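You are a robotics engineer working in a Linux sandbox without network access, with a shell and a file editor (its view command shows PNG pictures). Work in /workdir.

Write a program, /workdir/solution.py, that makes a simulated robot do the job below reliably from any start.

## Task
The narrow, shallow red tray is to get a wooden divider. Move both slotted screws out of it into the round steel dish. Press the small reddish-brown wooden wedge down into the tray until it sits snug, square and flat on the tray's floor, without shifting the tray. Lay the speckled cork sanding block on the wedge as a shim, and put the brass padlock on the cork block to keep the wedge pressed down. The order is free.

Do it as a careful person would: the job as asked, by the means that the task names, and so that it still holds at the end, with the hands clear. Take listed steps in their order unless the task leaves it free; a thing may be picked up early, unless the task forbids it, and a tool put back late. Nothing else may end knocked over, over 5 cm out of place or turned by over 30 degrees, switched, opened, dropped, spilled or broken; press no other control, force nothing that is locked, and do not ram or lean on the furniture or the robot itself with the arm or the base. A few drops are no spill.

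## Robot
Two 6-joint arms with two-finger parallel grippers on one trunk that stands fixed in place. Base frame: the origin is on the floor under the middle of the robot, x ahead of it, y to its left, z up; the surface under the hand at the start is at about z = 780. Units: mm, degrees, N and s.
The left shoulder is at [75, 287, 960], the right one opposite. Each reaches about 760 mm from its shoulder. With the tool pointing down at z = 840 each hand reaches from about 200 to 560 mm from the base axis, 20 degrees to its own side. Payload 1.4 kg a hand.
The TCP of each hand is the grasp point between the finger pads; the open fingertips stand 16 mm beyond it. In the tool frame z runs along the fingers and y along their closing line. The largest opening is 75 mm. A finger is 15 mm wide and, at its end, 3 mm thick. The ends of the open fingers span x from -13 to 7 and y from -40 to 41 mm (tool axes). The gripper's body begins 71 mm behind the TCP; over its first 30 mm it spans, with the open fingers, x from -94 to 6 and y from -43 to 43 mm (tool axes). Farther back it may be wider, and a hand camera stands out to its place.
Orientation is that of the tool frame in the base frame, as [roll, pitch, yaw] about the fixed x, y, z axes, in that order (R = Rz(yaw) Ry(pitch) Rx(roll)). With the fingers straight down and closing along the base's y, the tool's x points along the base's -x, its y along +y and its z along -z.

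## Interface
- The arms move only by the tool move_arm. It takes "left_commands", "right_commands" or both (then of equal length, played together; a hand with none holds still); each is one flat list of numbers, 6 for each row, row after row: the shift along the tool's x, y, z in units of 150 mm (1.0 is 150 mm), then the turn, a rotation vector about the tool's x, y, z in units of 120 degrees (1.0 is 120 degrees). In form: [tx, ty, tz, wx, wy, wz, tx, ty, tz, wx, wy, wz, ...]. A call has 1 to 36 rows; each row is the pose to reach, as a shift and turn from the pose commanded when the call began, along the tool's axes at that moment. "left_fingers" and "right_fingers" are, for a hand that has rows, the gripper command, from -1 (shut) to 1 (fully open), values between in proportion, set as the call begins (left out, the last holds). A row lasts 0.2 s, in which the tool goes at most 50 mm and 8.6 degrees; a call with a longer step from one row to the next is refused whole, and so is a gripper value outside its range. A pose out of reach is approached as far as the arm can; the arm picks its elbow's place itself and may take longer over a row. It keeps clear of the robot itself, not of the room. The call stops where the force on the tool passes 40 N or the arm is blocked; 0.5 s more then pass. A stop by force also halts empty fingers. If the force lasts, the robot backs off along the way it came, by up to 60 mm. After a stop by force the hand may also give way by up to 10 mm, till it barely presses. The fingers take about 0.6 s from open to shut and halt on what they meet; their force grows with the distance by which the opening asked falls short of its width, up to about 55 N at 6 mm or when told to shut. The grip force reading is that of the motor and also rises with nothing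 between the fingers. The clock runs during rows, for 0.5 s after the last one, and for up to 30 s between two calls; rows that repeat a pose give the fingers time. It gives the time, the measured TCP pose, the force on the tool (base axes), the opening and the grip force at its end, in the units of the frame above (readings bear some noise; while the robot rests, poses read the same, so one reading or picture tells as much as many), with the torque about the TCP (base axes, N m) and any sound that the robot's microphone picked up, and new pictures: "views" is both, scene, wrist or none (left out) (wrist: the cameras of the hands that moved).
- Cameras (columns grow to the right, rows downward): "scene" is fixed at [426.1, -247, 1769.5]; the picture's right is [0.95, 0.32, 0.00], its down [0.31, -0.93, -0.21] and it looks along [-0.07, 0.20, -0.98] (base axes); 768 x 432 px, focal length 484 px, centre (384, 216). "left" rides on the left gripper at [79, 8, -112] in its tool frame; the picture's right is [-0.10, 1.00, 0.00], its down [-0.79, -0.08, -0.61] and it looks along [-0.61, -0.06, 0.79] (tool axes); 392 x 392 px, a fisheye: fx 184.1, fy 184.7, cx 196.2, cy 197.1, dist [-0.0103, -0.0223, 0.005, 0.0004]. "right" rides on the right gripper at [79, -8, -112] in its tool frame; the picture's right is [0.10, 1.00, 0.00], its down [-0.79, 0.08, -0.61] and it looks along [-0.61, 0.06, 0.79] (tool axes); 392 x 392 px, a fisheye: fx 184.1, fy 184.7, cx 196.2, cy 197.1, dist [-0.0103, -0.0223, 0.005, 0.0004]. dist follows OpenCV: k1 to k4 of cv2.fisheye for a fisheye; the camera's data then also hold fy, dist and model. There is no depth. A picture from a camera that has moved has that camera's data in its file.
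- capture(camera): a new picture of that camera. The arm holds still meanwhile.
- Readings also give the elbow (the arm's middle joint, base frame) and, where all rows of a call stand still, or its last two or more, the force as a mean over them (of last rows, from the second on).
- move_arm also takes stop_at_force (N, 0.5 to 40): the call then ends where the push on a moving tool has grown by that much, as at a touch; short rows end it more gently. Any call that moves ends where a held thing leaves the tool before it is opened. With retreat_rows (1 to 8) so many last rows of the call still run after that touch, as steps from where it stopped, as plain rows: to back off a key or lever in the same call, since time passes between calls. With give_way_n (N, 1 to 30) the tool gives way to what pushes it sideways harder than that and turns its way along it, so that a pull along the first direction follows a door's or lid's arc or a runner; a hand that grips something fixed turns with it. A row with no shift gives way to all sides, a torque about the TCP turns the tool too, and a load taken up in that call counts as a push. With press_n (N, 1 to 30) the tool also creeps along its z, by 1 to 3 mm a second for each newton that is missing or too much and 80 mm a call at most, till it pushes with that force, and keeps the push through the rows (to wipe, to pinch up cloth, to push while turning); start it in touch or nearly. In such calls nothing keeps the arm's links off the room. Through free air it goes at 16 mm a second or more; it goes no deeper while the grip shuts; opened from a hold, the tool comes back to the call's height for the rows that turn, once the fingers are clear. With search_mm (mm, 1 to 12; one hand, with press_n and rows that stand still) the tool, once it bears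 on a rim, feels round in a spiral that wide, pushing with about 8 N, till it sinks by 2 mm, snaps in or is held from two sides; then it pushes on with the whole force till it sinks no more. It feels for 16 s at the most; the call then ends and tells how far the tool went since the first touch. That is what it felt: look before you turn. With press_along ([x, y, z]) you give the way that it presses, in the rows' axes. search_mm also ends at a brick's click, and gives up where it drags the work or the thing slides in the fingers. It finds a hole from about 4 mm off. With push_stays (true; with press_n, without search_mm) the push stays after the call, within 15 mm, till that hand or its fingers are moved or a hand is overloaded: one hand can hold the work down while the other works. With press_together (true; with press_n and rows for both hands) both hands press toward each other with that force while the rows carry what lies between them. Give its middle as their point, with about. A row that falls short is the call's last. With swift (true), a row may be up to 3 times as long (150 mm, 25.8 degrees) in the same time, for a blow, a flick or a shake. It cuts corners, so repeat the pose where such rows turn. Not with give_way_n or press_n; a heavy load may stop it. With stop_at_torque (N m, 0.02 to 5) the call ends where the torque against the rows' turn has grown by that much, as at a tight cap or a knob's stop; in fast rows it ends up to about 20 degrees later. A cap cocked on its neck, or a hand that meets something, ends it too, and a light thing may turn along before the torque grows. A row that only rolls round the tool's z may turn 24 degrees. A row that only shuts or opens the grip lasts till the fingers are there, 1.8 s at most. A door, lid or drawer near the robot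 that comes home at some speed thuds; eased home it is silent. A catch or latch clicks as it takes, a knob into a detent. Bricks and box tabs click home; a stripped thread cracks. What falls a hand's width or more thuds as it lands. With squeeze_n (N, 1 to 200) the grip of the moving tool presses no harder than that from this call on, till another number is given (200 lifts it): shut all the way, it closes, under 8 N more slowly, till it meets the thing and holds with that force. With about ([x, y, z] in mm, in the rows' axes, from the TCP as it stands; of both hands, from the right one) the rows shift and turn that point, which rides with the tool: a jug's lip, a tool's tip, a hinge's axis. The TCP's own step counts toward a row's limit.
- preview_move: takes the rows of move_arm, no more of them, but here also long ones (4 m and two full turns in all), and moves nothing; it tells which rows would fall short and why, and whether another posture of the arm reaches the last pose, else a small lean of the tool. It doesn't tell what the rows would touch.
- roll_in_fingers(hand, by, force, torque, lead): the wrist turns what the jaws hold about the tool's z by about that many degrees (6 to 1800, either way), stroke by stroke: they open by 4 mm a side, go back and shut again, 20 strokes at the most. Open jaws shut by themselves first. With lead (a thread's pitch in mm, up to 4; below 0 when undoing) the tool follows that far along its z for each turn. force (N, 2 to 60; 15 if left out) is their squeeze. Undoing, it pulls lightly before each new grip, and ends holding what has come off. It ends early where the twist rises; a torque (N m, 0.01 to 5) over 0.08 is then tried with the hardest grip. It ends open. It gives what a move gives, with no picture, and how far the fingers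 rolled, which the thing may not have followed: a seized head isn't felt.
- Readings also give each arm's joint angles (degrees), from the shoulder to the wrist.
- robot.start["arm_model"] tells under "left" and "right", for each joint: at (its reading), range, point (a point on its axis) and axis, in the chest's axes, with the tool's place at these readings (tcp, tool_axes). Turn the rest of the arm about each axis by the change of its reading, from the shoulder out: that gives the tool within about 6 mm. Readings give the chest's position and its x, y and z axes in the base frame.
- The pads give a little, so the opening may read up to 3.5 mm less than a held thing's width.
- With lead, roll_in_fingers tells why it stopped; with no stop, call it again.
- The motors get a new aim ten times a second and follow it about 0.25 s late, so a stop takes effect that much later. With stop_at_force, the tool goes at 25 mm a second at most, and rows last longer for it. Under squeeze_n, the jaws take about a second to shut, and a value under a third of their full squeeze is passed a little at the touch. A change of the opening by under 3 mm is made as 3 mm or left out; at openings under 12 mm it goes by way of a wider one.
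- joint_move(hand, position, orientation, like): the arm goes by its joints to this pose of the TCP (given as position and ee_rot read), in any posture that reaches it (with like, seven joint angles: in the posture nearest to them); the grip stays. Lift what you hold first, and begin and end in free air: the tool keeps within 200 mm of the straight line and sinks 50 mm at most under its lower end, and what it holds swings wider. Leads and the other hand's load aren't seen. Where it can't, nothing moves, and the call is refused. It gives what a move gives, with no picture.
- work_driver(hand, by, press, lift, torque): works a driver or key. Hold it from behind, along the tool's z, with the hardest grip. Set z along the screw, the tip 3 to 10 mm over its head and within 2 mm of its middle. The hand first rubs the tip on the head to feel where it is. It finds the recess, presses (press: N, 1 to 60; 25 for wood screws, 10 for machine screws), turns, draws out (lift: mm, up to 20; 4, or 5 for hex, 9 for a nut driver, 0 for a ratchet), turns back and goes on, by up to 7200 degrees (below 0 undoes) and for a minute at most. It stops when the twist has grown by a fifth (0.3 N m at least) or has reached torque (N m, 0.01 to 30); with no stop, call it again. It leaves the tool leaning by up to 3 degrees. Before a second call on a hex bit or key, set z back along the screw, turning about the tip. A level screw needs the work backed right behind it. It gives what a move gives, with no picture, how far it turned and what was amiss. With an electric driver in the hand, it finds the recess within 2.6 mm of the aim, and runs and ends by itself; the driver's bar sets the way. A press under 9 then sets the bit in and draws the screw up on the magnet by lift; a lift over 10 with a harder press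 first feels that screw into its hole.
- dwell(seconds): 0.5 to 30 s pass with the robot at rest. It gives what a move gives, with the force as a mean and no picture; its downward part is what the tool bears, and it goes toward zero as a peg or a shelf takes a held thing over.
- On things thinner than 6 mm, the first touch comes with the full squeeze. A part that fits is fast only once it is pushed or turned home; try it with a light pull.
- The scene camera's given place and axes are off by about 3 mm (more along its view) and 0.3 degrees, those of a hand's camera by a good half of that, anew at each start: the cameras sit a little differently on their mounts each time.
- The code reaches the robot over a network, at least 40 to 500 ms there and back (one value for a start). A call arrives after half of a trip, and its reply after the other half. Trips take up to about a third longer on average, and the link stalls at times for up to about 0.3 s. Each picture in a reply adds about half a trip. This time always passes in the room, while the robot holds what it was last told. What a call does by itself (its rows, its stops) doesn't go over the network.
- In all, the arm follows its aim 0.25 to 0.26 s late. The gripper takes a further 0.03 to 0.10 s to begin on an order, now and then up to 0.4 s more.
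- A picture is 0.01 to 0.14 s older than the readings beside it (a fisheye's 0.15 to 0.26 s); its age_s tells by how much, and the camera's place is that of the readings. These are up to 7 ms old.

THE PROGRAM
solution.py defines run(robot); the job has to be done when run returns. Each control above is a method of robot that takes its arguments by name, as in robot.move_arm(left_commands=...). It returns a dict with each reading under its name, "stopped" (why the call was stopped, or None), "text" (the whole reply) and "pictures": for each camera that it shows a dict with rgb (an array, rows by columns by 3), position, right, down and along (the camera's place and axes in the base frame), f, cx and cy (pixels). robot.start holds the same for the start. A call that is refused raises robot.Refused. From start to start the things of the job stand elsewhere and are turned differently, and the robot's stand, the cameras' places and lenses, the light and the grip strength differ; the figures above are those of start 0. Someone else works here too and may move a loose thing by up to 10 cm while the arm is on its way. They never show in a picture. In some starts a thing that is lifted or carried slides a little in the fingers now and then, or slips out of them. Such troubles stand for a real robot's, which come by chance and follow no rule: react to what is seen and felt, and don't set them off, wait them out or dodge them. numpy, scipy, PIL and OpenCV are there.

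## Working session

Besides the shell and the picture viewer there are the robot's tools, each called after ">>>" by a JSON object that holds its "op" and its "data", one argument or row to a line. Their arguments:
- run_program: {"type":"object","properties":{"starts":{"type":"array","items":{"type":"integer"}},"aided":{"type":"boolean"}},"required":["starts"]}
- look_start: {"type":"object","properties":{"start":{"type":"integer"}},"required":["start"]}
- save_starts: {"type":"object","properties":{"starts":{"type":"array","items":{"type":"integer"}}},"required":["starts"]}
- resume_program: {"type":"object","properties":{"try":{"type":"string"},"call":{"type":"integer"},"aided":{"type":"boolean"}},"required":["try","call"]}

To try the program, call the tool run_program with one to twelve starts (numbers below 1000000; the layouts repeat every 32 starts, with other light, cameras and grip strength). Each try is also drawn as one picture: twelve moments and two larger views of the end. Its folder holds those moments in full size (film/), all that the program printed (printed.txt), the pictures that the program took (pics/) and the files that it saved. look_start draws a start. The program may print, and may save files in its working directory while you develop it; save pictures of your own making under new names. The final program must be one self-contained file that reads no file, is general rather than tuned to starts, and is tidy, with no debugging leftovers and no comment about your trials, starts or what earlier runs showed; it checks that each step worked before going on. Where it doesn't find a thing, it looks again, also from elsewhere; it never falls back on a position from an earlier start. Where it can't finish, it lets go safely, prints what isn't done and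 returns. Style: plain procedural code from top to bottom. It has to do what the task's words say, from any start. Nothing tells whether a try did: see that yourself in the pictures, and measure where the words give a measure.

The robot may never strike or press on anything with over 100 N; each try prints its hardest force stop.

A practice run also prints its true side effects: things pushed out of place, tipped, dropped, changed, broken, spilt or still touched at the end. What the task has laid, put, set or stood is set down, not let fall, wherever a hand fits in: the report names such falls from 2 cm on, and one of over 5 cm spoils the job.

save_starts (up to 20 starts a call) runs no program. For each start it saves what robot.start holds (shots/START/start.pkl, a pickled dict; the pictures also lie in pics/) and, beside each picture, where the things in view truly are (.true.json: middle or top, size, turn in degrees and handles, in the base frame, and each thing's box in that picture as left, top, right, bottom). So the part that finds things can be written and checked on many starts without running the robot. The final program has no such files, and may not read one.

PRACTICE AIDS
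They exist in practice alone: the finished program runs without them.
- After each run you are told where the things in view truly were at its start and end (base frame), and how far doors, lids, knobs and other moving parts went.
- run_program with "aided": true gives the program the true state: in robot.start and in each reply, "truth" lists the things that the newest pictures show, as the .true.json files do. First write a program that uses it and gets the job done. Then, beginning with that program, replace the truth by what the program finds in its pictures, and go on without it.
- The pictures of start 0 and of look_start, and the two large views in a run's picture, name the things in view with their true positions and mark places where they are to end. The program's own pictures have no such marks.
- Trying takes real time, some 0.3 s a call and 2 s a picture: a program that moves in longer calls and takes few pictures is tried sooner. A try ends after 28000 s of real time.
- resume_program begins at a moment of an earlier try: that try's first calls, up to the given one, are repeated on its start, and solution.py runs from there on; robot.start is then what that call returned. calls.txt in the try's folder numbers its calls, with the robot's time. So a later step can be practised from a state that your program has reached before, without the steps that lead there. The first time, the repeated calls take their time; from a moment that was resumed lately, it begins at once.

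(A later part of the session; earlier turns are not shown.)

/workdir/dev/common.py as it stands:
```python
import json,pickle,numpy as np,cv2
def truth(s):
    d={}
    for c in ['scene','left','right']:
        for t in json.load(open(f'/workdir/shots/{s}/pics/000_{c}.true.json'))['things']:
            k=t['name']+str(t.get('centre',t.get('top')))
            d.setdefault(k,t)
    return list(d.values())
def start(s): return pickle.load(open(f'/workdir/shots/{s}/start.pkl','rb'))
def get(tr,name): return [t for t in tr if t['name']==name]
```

View /tmp/m.png

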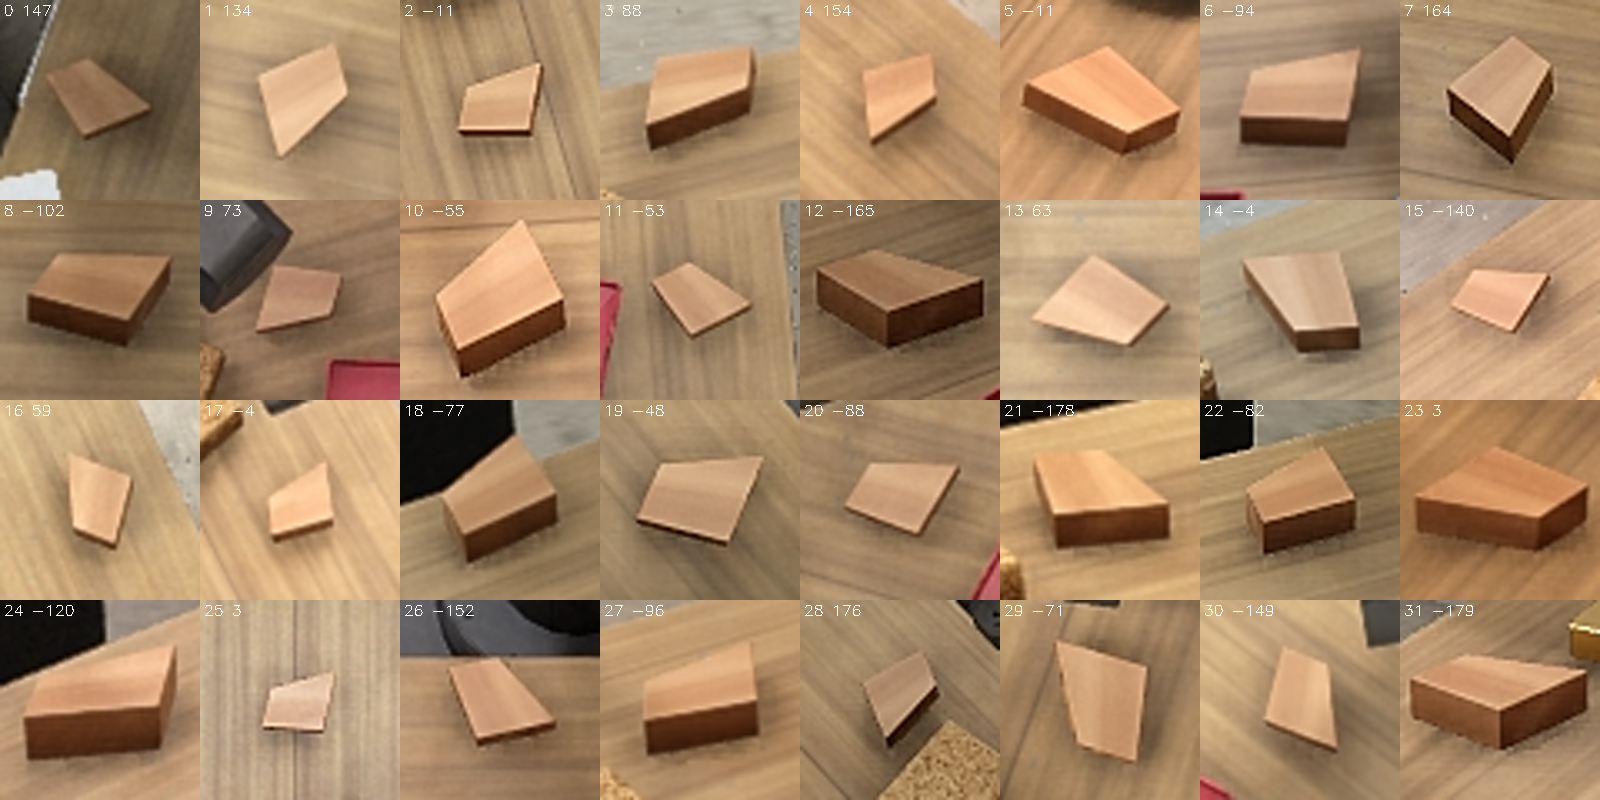

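```bash
cd /workdir/dev; cat >> common.py <<'EOF'
def project(cam,P):
    P=np.asarray(P,float)-np.asarray(cam['position'])
    x=P@np.asarray(cam['right']); y=P@np.asarray(cam['down']); z=P@np.asarray(cam['along'])
    if 'dist' in cam:
        r=np.hypot(x,y)+1e-9; th=np.arctan2(r,z); k=cam['dist']; t2=th*th
        d=th*(1+t2*(k[0]+t2*(k[1]+t2*(k[2]+t2*k[3]))))
        return np.stack([cam['f']*d*x/r+cam['cx'],cam['fy']*d*y/r+cam['cy']],-1)
    return np.stack([cam['f']*x/z+cam['cx'],cam['f']*y/z+cam['cy']],-1)
def rect(cam,c,yaw,z,hw,hh,res,interp=cv2.INTER_CUBIC):
    u,v=np.meshgrid(np.arange(-hw,hw,res),np.arange(hh,-hh,-res))
    a=np.radians(yaw)
    P=np.stack([c[0]+u*np.cos(a)-v*np.sin(a),c[1]+u*np.sin(a)+v*np.cos(a),u*0+z],-1)
    uv=project(cam,P).astype(np.float32)
    return cv2.remap(cam['rgb'],uv[...,0],uv[...,1],interp)
EOF
python3 -c "
from common import *
out=[]
for name,z,hw,hh in [('wood offcut',798,40,40),('padlock',795,40,40),('red screw tray',792,80,80),('sanding block',810,80,80)]:
  row=[]
  for s in [19,29,13,10,24]:
    st=start(s); t=get(truth(s),name)[0]
    im=rect(st['pictures']['scene'],t['centre'],t['yaw'],z,hw,hh,hw/160)[:,:,::-1].copy()
    w,h=t['size'][:2]; k=160/hw
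    cv2.rectangle(im,(int(160-w/2*k),int(160-h/2*k)),(int(160+w/2*k),int(160+h/2*k)),(0,255,0),1)
    row.append(im)
  out.append(np.hstack(row))
cv2.imwrite('/tmp/m.png',np.vstack(out))
"
```

```text
(no output)
```

View /tmp/m.png

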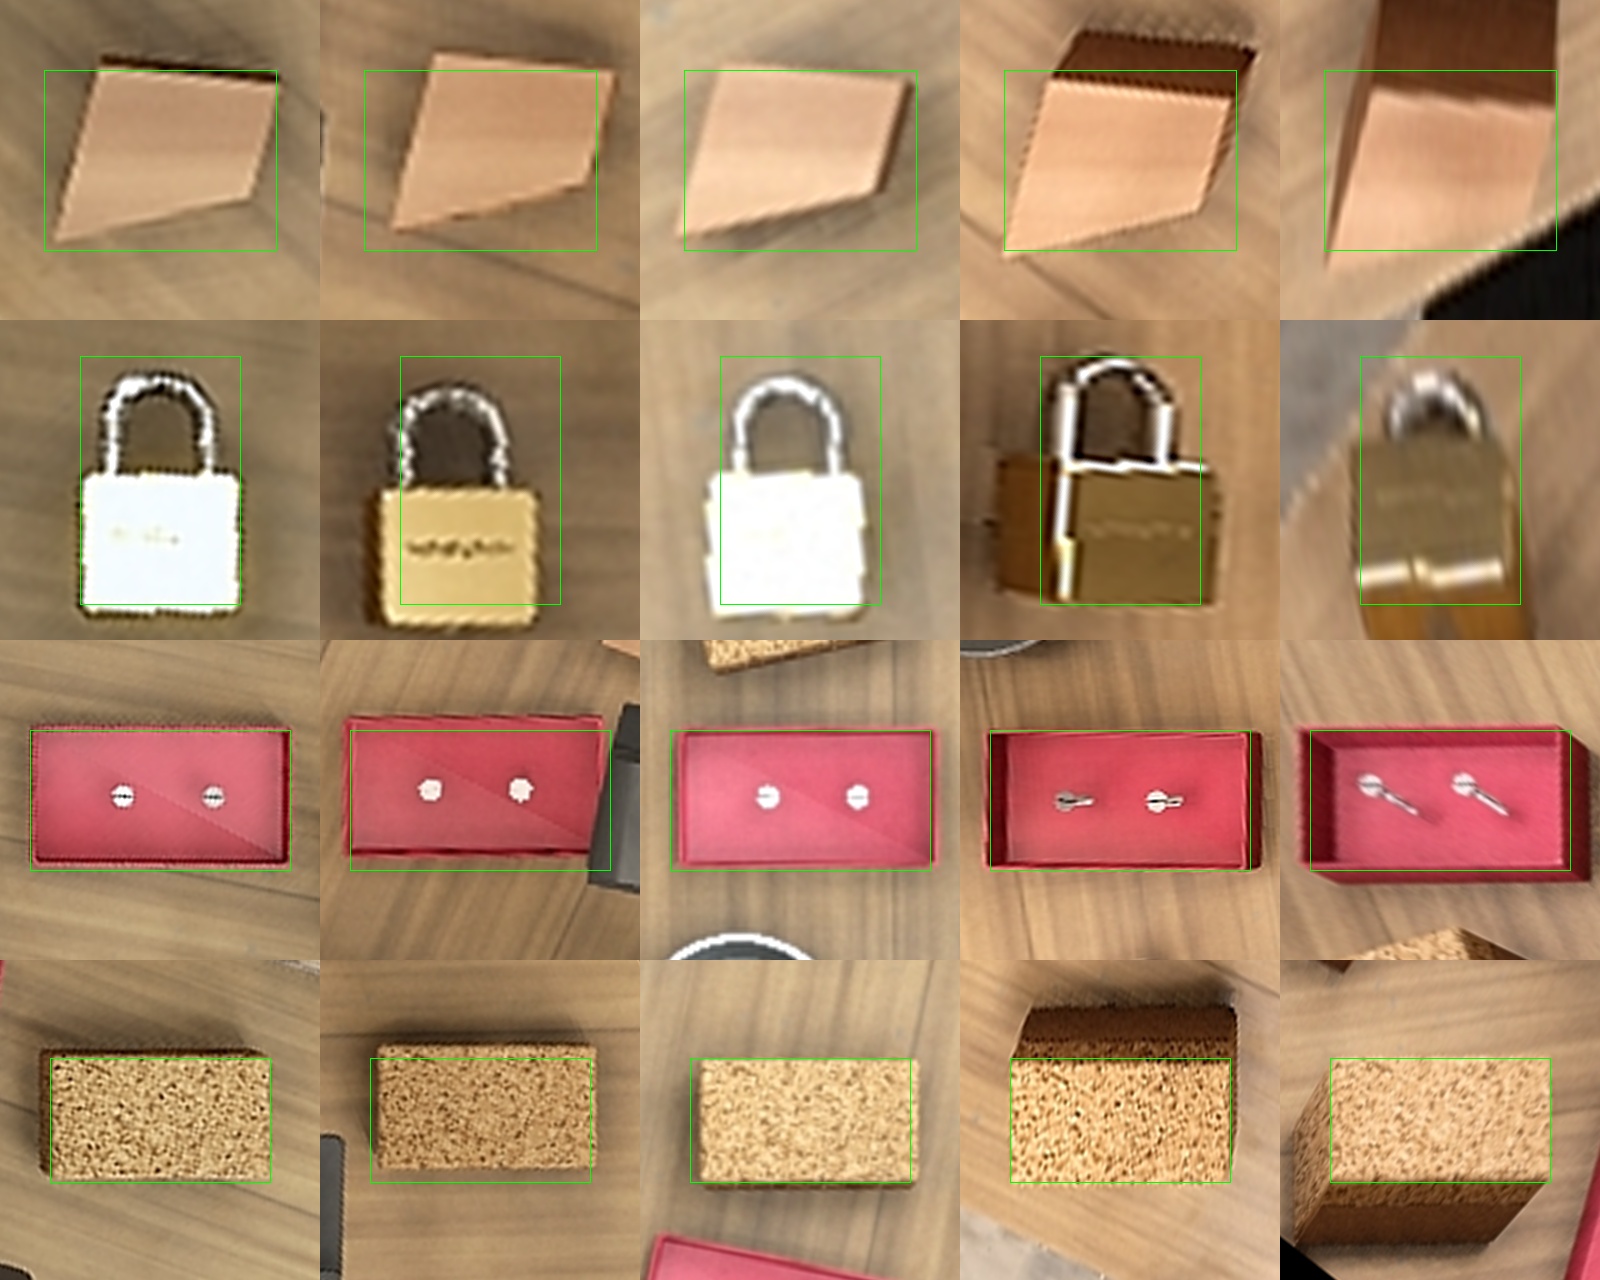

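>>> {"op": "look_start", "data": {
  "start": 24
}}

```text
t: 0.0
left_position: [262.3, 74.2, 1021.6]
left_ee_rot: [-179.7, 0.1, 179.8]
left_wrist_force: [-0.7, -0.8, 0.5]
left_wrist_torque: [0.01, -0.01, -0.01]
left_finger_gap: 75.0
left_gripper_force: 0.0
left_joint angles: [42.5, 14.3, 0.0, 78.9, 86.5, 89.9, 42.2]
left_elbow: [123.2, 242.0, 1216.0]
right_position: [293.1, -156.7, 1029.4]
right_ee_rot: [179.6, -0.1, -179.8]
right_wrist_force: [-0.6, 0.3, 0.6]
right_wrist_torque: [-0.01, 0.02, -0.01]
right_finger_gap: 75.0
right_gripper_force: 0.1
right_joint angles: [27.2, 9.7, 0.0, 82.7, 87.5, 89.6, 26.9]
right_elbow: [117.1, -271.1, 1220.1]
chest position: [0.1, 0.0, 960.0]
chest axes: [[1.0, -0.0004, 0.0], [0.0004, 1.0, 0.0], [0.0, 0.0, 1.0]]
pictures: runs/003_start24/pics/000_scene.png, runs/003_start24/pics/000_right.png, runs/003_start24/pics/000_left.png
```

View /workdir/runs/003_start24/pics/000_scene.png

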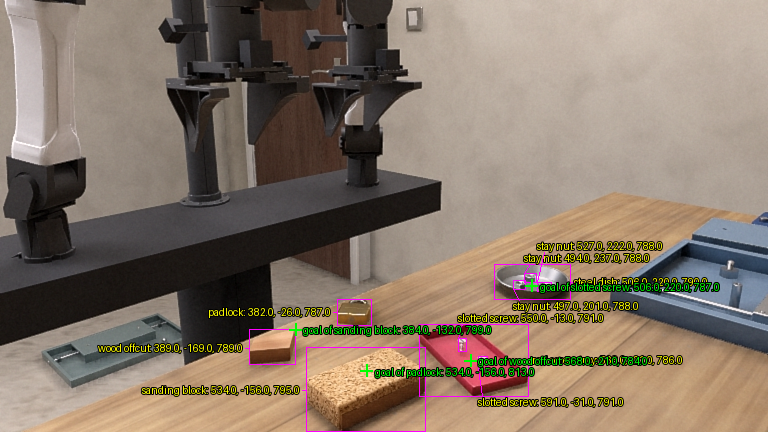

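```bash
cd /workdir/dev; python3 -c "
from common import *
rows=[]
for s in [0,3,12,19]:
    st=start(s)
    rows.append(np.vstack([st['pictures'][c]['rgb'][:,:,::-1] for c in ['left','right']]))
cv2.imwrite('/tmp/m.png',np.hstack(rows))
"
```

```text
(no output)
```

View /tmp/m.png

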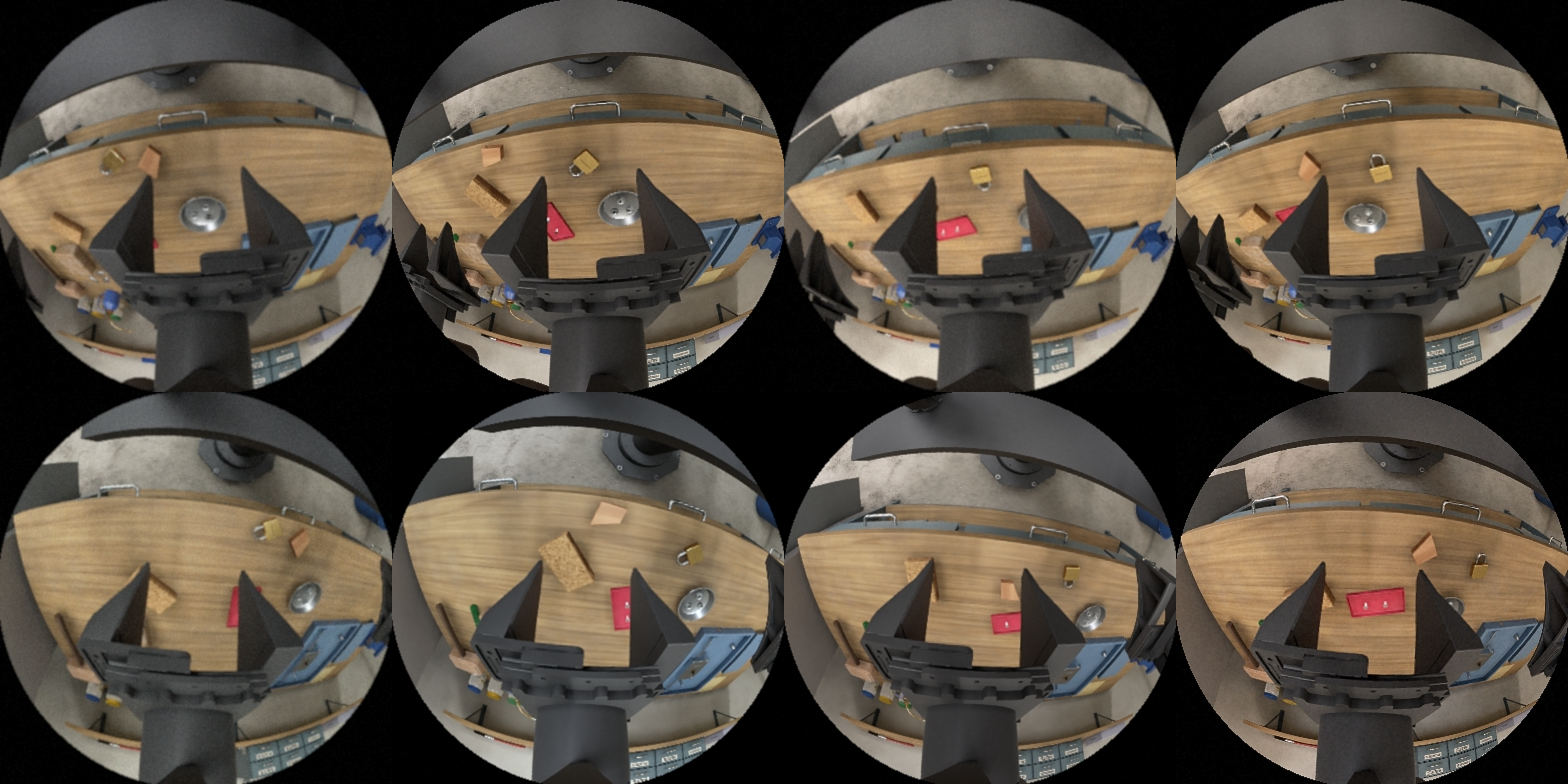

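```bash
cd /workdir/dev; cat > kin.py <<'EOF'
import numpy as np
from scipy.spatial.transform import Rotation as Rot
def rotm(axis,deg): return Rot.from_rotvec(np.radians(deg)*np.asarray(axis,float)).as_matrix()
def pose(R,p):
    T=np.eye(4); T[:3,:3]=R; T[:3,3]=p; return T
J=[0,1,3,4,5,6]
def fk(m,q,chest=np.array([0,0,960.])):
    T=np.eye(4)
    for j in J:
        a=np.array(m['axis'][j]); a=a/np.linalg.norm(a); R=rotm(a,q[j]-m['at'][j]); p=np.array(m['point'][j])
        T=T@pose(R,p-R@p)
    T=T@pose(np.array(m['tool_axes']).T,m['tcp'])
    T[:3,3]+=chest
    return T
def tool(p,yaw,tilt):
    """yaw: heading of tool -x; tilt leans the fingers towards that heading"""
    return pose(rotm([0,0,1],yaw)@rotm([0,1,0],180-tilt),p)
def ik(side,T):
    base=np.array([60,300*side,960.])
    W=T[:3,3]-166.5*T[:3,2]-44*T[:3,0]-base
    az=np.arctan2(W[1],W[0]); r=np.array([np.cos(az),np.sin(az),0]); n=np.array([-r[1],r[0],0])
    z=T[:3,2]
    pitch=np.arctan2(z@r,z[2])%(2*np.pi); swing=np.degrees(np.arcsin(z@n))
    d=np.sin(pitch)*r+np.array([0,0,np.cos(pitch)])
    f=np.cross(d,n)  # forward
    roll=np.degrees(np.arctan2(-T[:3,1]@f,-T[:3,0]@f))
    h=np.hypot(W[0],W[1])-20-73.7*np.sin(pitch); v=W[2]-73.7*np.cos(pitch)
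    D=np.hypot(h,v); L1,L2=264,252.2
    bend=np.arccos(np.clip((D*D-L1*L1-L2*L2)/(2*L1*L2),-1,1))
    q2=np.arctan2(h,v)-np.arctan2(L2*np.sin(bend),L1+L2*np.cos(bend))
    q3=np.degrees(bend)+13.76; q2=np.degrees(q2)
    return np.array([np.degrees(az),q2,q3,np.degrees(pitch)-q2-q3,swing,roll]),L1+L2-D
EOF
python3 -c "
from common import *
from kin import *
np.set_printoptions(precision=1,suppress=True,linewidth=200)
for s in [0,5,17]:
  st=start(s)
  for h,side in [('left',1),('right',-1)]:
    m=st['arm_model'][h]
    print(h,m['point'][0],np.array(m['at']),ik(side,fk(m,m['at'])))
    q=[20,40,0,60,30,110,50]; print('    ',ik(side,fk(m,q)))
def margin(side,T):
    q,sl=ik(side,T)
    return min(sl,(88-abs(q[3]))*2,(118-abs(q[5]))*2,(88-abs(q[4]))*2)
def best(pairs,need=15):
    for a in sorted(range(-30,51,5),key=abs):
        for side in (1,-1):
            for (p,y1,z1),(q,y2,z2) in pairs:
                m=min(margin(side,tool([p[0],p[1],z],y,a)) for p,y,z in [(p,y1,z1),(p,y1,z1+50),(q,y2,z2),(q,y2,z2+30)])
                if m>need: return f'{\"L\" if side>0 else \"R\"}{a:3d}'
    return 'none'
for s in range(32):
    tr=truth(s); g=lambda n:get(tr,n)[0]
    T,D,W,C,P=[g(n) for n in ['red screw tray','steel dish','wood offcut','sanding block','padlock']]
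    w=best([((W['centre'],W['yaw']+75+f,800),(T['centre'],T['yaw']+90+75+k,804)) for f in (0,180) for k in (0,180)])
    wp=best([((T['centre'],T['yaw']+90+75+k,804),(T['centre'],T['yaw']+90+75+k,804)) for k in (0,180)])
    c=best([((C['centre'],C['yaw']+f,805),(T['centre'],k,827)) for f in (0,180) for k in range(0,360,20)])
    c2=best([((C['centre'],C['yaw']+f,805),(T['centre'],T['yaw']+k,827)) for f in (0,180) for k in (0,180)])
    p=best([((P['centre'],P['yaw']+90+f,800),(T['centre'],k,852)) for f in (0,180) for k in range(0,360,20)])
    sc=best([((T['centre'],k,800),(T['centre'],k,800)) for k in range(0,360,20)])
    print(s,'wedge',w,'place only',wp,'cork',c,'aligned',c2,'padlock',p,'screw',sc)
"
```

```text
left [60.0, 300.0, -40.9] [42.2 13.1  0.  87.3 79.2 89.5 42. ] (array([-42.3,  13.1,  87.3,  79.2,  -0.5,  42.1]), np.float64(102.53756233526286))
     (array([-20. ,  40. ,  59.9,  30. ,  20. ,  50. ]), np.float64(41.34318861080743))
right [60.0, -300.0, -40.9] [11.4  7.   0.  89.8 82.9 89.5 11.3] (array([ 11.4,   7. ,  89.8,  82.9,   0.5, -11.4]), np.float64(109.38208750280216))
     (array([ 20.,  40.,  60.,  30., -20., -50.]), np.float64(41.40781219131799))
left [60.0, 300.0, -40.9] [43.4 15.4  0.  84.4 80.  90.3 43.1] (array([-43.4,  15.4,  84.4,  79.9,   0.3,  43.1]), np.float64(94.92517960780356))
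     (array([-20. ,  40. ,  59.9,  30. ,  20. ,  50. ]), np.float64(41.29494170805475))
right [60.0, -300.0, -40.9] [14.5 11.   0.  89.9 79.  89.6 14.5] (array([ 14.5,  11. ,  90. ,  78.9,   0.4, -14.5]), np.float64(109.89494259889398))
     (array([ 20. ,  40.1,  59.9,  30. , -20. , -50. ]), np.float64(41.33978069934949))
left [60.0, 300.0, -40.9] [-21.    6.1   0.   96.2  77.8  90.7 -20.9] (array([ 21. ,   6.1,  96.2,  77.7,   0.7, -20.8]), np.float64(127.78582472776645))
     (array([-20. ,  40.1,  59.9,  30. ,  20. ,  50. ]), np.float64(41.27924798390302))
right [60.0, -300.0, -40.9] [11.2  6.5  0.  95.2 78.1 89.6 11.2] (array([ 11.2,   6.5,  95.2,  78.1,   0.4, -11.3]), np.float64(124.81940533606189))
     (array([ 20.,  40.,  60.,  30., -20., -50.]), np.float64(41.369112628426194))
0 wedge R 15 place only R 15 cork R -5 aligned R 15 padlock R -5 screw R  0
1 wedge R 50 place only R 50 cork R 40 aligned R 45 padlock R 40 screw R 40
2 wedge none place only L 30 cork R 35 aligned R 50 padlock L 30 screw L 30
3 wedge R 10 place only R 10 cork R  0 aligned R 10 padlock R  0 screw R  0
4 wedge none place only L 45 cork R 45 aligned none padlock L 45 screw L 45
5 wedge R 25 place only R 10 cork R  0 aligned R 10 padlock R  0 screw R  0
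6 wedge R 20 place only R 20 cork R -5 aligned R 20 padlock R-10 screw R -5
7 wedge R  0 place only R  0 cork R  0 aligned R  0 padlock R  0 screw R  0
8 wedge R  5 place only R  5 cork R  0 aligned R  5 padlock R 15 screw R  0
9 wedge R 10 place only R-15 cork R  0 aligned R 15 padlock L 30 screw R  0
10 wedge R  0 place only R  0 cork R  0 aligned R  0 padlock R  0 screw R  0
11 wedge R 45 place only R 45 cork R 40 aligned none padlock L 40 screw L 35
12 wedge R-20 place only R-20 cork R 25 aligned none padlock R 25 screw R-25
13 wedge R 40 place only R 40 cork R 35 aligned R 35 padlock L 45 screw R 35
14 wedge R 10 place only R 15 cork R  0 aligned R 15 padlock R-10 screw R  0
15 wedge R 40 place only L 20 cork none aligned none padlock L 20 screw L-10
16 wedge L 25 place only L 10 cork R 40 aligned R 40 padlock L  0 screw L  0
17 wedge R  0 place only R  0 cork R  0 aligned R  0 padlock R  0 screw R  0
18 wedge L 45 place only L 45 cork R 45 aligned R 45 padlock L 40 screw L 40
19 wedge R  0 place only R  0 cork R  0 aligned R  0 padlock R 10 screw R  0
20 wedge R 10 place only L  0 cork R  0 aligned R 15 padlock L  0 screw L  0
21 wedge L 35 place only L 40 cork R 30 aligned R 45 padlock R 35 screw R 30
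22 wedge R 15 place only R 20 cork R 20 aligned R 20 padlock R 25 screw R 15
23 wedge R 15 place only R 20 cork R 20 aligned R 20 padlock R 30 screw R-15
24 wedge L 35 place only L 35 cork R 30 aligned R 45 padlock R 35 screw R 30
25 wedge R 45 place only R 45 cork R 35 aligned none padlock L 30 screw L 30
26 wedge none place only none cork R-20 aligned none padlock L 50 screw R-20
27 wedge R  5 place only R  5 cork R  0 aligned R  5 padlock R 15 screw R  0
28 wedge R 20 place only L 20 cork R -5 aligned R 20 padlock R 20 screw R  0
29 wedge R 15 place only R 15 cork R  0 aligned R 15 padlock R 15 screw R  0
30 wedge R 15 place only R 15 cork R  0 aligned R 15 padlock R -5 screw R  0
31 wedge L 45 place only L 45 cork R 25 aligned none padlock R 30 screw R 25
```

```bash
cd /workdir; cat dev/kin.py > solution.py; cat >> solution.py <<'EOF'

import pickle
LOG=[]
def reading(r,h):
    return pose(Rot.from_euler('xyz',r[h+'_ee_rot'],degrees=True).as_matrix(),r[h+'_position'])
def run(robot):
    np.set_printoptions(precision=1,suppress=True,linewidth=200)
    st=robot.start
    tr={t['name']:t for t in (st['truth'] if isinstance(st['truth'],list) else sum([v['things'] if isinstance(v,dict) else v for v in st['truth'].values()],[]))}
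    print(type(st['truth']), list(tr))
    cmd={h:reading(st,h) for h in ('left','right')}
    def move(h,G,views='none',hold=1,tag='',**kw):
        C=cmd[h]; D=np.linalg.inv(C)@G
        rv=Rot.from_matrix(D[:3,:3]).as_rotvec(degrees=True)
        n=int(max(1,np.ceil(np.linalg.norm(D[:3,3])/35),np.ceil(np.linalg.norm(rv)/7)))
        rows=[]
        for i in list(range(1,n+1))+[n]*hold:
            rows+=list(D[:3,3]*i/n/150)+list(rv*i/n/120)
        r=robot.move_arm(**{h+'_commands':[float(v) for v in rows]},views=views,**kw)
        cmd[h]=G; M=reading(r,h)
        e=Rot.from_matrix(M[:3,:3]@G[:3,:3].T).as_rotvec(degrees=True)
        print(tag,h,'t',r['t'],'goal',G[:3,3],'err',M[:3,3]-G[:3,3],'rot',e,'F',r[h+'_wrist_force'],'q',r[h+'_joint angles'],r['stopped'])
        LOG.append(dict(tag=tag,hand=h,cmd=G,r=r))
        return r
    T=tr['red screw tray']; c=np.array(T['centre'])
    r=move('left',tool([300,300,980],0,0),tag='park')
    print(r['text'])
    h='right'
    for name,yaw,tilt,z in [('wood offcut',20,0,920),('wood offcut',20,0,850),('wood offcut',-50,0,850),('wood offcut',90,0,850),('wood offcut',30,25,850),('sanding block',10,0,900),('sanding block',70,15,860),('sanding block',-60,-15,860),('red screw tray',25,20,900),('red screw tray',25,35,850),('red screw tray',25,45,840),('red screw tray',-20,30,840),('red screw tray',70,30,840),('red screw tray',110,0,840),('red screw tray',25,20,830)]:
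        p=np.array(tr[name]['centre']); p[2]=z
        G=tool(p,yaw,tilt); print(ik(-1,G))
        move(h,G,views='both',tag=name)
    G=tool([c[0]-30,c[1],850],25,20)
    move(h,G,tag='base')
    for ax in range(3):
        for d in [1,1,1,1,1,1,2,2,-1,-1,-1,-1,-1,-1,-2,-2,-2,-2,4]:
            G=G.copy(); G[ax,3]+=d
            move(h,G,tag=f'step{ax} {d}')
    r=robot.dwell(seconds=3); print(r['text'])
    G=tool([400,-150,1000],25,0)
    move(h,G,tag='up')
    for f in [1,0.5,0.2,0,-0.3,-0.6,-1]:
        r=move(h,G,views='wrist',hold=3,tag=f'fing {f}',right_fingers=f); print(r['right_finger_gap'],r['right_gripper_force'])
    r=robot.capture(camera='right'); print(r['text'], r.keys())
    pickle.dump((st,LOG),open('log.pkl','wb'))
EOF
```

```text
(no output)
```

>>> {"op": "run_program", "data": {
  "starts": [0],
  "aided": true
}}

```text
start 0: the program ran to its end; ended at 120 s after 84 calls; force stops 0; side effects: none; picture: runs/004_start0/film.png
truly, at the start (base frame, mm): steel dish middle [474.0, 86.0, 790.0], turned 159.0 degrees; wood offcut middle [329.0, -1.0, 789.0], turned 147.0 degrees; screw tray top [526.0, -88.0, 784.0], turned 5.0 degrees; sanding block middle [486.0, -318.0, 795.0], turned -129.0 degrees; padlock middle [320.0, -90.0, 787.0], turned -148.0 degrees; stay nut middle [454.0, 93.0, 788.0], turned 159.0 degrees; stay nut middle [477.0, 65.0, 788.0], turned -176.0 degrees; stay nut middle [490.0, 99.0, 788.0], turned -151.0 degrees; red screw tray middle [526.0, -88.0, 786.0], turned 5.0 degrees; middle bench drawer middle [440.0, 60.0, 650.0], slid to 0.0 (shut 0.0, open 328.0); hardwood block middle [640.0, -385.0, 805.0], turned -177.0 degrees; right bench drawer middle [440.0, -434.0, 650.0], slid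 to 0.0 (shut 0.0, open 328.0)
truly, at the end (base frame, mm): steel dish middle [474.0, 86.0, 790.0], turned 159.0 degrees; wood offcut middle [329.0, -1.0, 789.0], turned 147.0 degrees; screw tray top [526.0, -88.0, 784.0], turned 5.0 degrees; sanding block middle [486.0, -318.0, 795.0], turned -129.0 degrees; padlock middle [320.0, -90.0, 787.0], turned -148.0 degrees; red screw tray middle [526.0, -88.0, 786.0], turned 5.0 degrees; stay nut middle [477.0, 65.0, 788.0], turned -176.0 degrees; stay nut middle [454.0, 93.0, 788.0], turned 159.0 degrees; stay nut middle [490.0, 99.0, 788.0], turned -151.0 degrees; hardwood block middle [640.0, -385.0, 805.0], turned -177.0 degrees; middle bench drawer middle [440.0, 60.0, 650.0], slid to 0.0 (shut 0.0, open 328.0); near latch rod of the blue locker door middle [662.0, 262.0, 793.0], slid to 0.0 (shut 0.0, open 16.0); left bench drawer middle [441.0, 553.0, 650.0], slid to 0.0 (shut 0.0, open 328.0); right bench drawer middle [440.0, -434.0, 650.0], slid to 0.0 (shut 0.0, open 328.0); punch middle [660.0, -485.0, 791.0], turned -3.0 degrees
truly, parts that move: middle bench drawer slides from 0 (shut) to 328 (open) mm: 0 at the start, 0 to 0 on the way, 0 at the end; right bench drawer slides from 0 (shut) to 328 (open) mm: 0 at the start, 0 to 0 on the way, 0 at the end; near latch rod of the blue locker door slides from 0 (shut) to 16 (open) mm: 0 at the start, 0 to 0 on the way, 0 at the end; left bench drawer slides from 0 (shut) to 328 (open) mm: 0 at the start, 0 to 0 on the way, 0 at the end
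, 90.2, 0.8] None
step2 -2 right t 101.9 goal [496. -88. 846.] err [0.6 0.  1. ] rot [0.  0.1 0.1] F [2.4, 1.7, 1.2] q [25.9, 43.3, 0.0, 75.3, 41.5, 90.2, 0.8] None
step2 4 right t 102.9 goal [496. -88. 850.] err [-0.9 -0.6 -3. ] rot [-0.1  0.4  0.1] F [-1.5, 0.1, -0.3] q [25.9, 43.2, 0.0, 75.3, 41.9, 90.2, 0.8] None
t: 106.5
left_position: [299.4, 301.2, 980.3]
left_ee_rot: [179.7, -0.1, -179.9]
left_wrist_force: [0.0, -0.6, -0.7]
left_mean force: [-0.22, -0.25, 0.19]
left_wrist_torque: [0.06, 0.04, 0.06]
left_finger_gap: 75.1
left_gripper_force: 0.2
left_joint angles: [-0.1, 2.5, 0.0, 102.0, 75.6, 90.3, 0.0]
left_elbow: [90.9, 300.0, 1224.1]
right_position: [495.2, -88.5, 847.1]
right_ee_rot: [179.9, 19.6, -154.9]
right_wrist_force: [-2.1, -0.5, -0.4]
right_mean force: [-1.09, -0.75, -0.77]
right_wrist_torque: [0.03, -0.02, 0.03]
right_finger_gap: 75.1
right_gripper_force: 0.1
right_joint angles: [25.9, 43.2, 0.0, 75.3, 41.9, 90.2, 0.8]
right_elbow: [241.0, -212.0, 1151.9]
chest position: [0.1, 0.0, 960.0]
chest axes: [[1.0, 0.0, 0.0], [0.0, 1.0, 0.0], [0.0, 0.0, 1.0]]
up right t 108.2 goal [ 400. -150. 1000.] err [  7.7   6.2 -14.1] rot [ 0.8 -1.4 -0.2] F [4.1, 2.8, -0.2] q [24.2, 35.0, 0.0, 57.1, 86.3, 89.9, -0.6] None
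fing 1 right t 109.6 goal [ 400. -150. 1000.] err [  7.8   6.2 -14.1] rot [ 0.8 -1.4 -0.2] F [-0.7, -0.4, -1.7] q [24.2, 35.0, 0.0, 57.1, 86.3, 89.9, -0.6] None
75.1 0.1
fing 0.5 right t 111.3 goal [ 400. -150. 1000.] err [  9.2   6.9 -12.3] rot [ 1.  -1.9 -0.2] F [-1.2, -0.6, -1.3] q [24.2, 35.0, 0.0, 56.6, 86.3, 89.9, -0.6] None
56.1 0.1
fing 0.2 right t 112.7 goal [ 400. -150. 1000.] err [  9.3   6.6 -12.3] rot [ 1.  -1.9  0.1] F [-1.9, 0.8, -2.0] q [24.2, 35.0, 0.0, 56.6, 86.3, 89.9, -0.9] None
44.9 0.1
fing 0 right t 114.3 goal [ 400. -150. 1000.] err [  9.4   6.4 -12.2] rot [ 1.  -2.   0.1] F [-0.7, 0.6, -1.5] q [24.2, 35.0, 0.0, 56.6, 86.3, 89.9, -0.9] None
38.1 0.1
fing -0.3 right t 116.0 goal [ 400. -150. 1000.] err [  9.6   6.2 -12.2] rot [ 1.  -2.   0.1] F [-0.9, -0.9, -2.2] q [24.1, 35.0, 0.0, 56.6, 86.3, 89.9, -0.9] None
25.8 0.0
fing -0.6 right t 117.8 goal [ 400. -150. 1000.] err [  9.6   6.4 -12.1] rot [ 1.  -2.   0.1] F [2.9, 1.6, 0.0] q [24.2, 35.0, 0.0, 56.6, 86.3, 89.9, -0.9] None
15.0 0.0
fing -1 right t 119.4 goal [ 400. -150. 1000.] err [  9.7   6.1 -12.1] rot [ 1. -2.  0.] F [2.4, 1.5, 0.7] q [24.1, 35.0, 0.0, 56.6, 86.3, 89.9, -0.9] None
0.0 42.7
taken dict_keys(['stopped', 'text', 'taken', 'truth', 'pictures'])
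```

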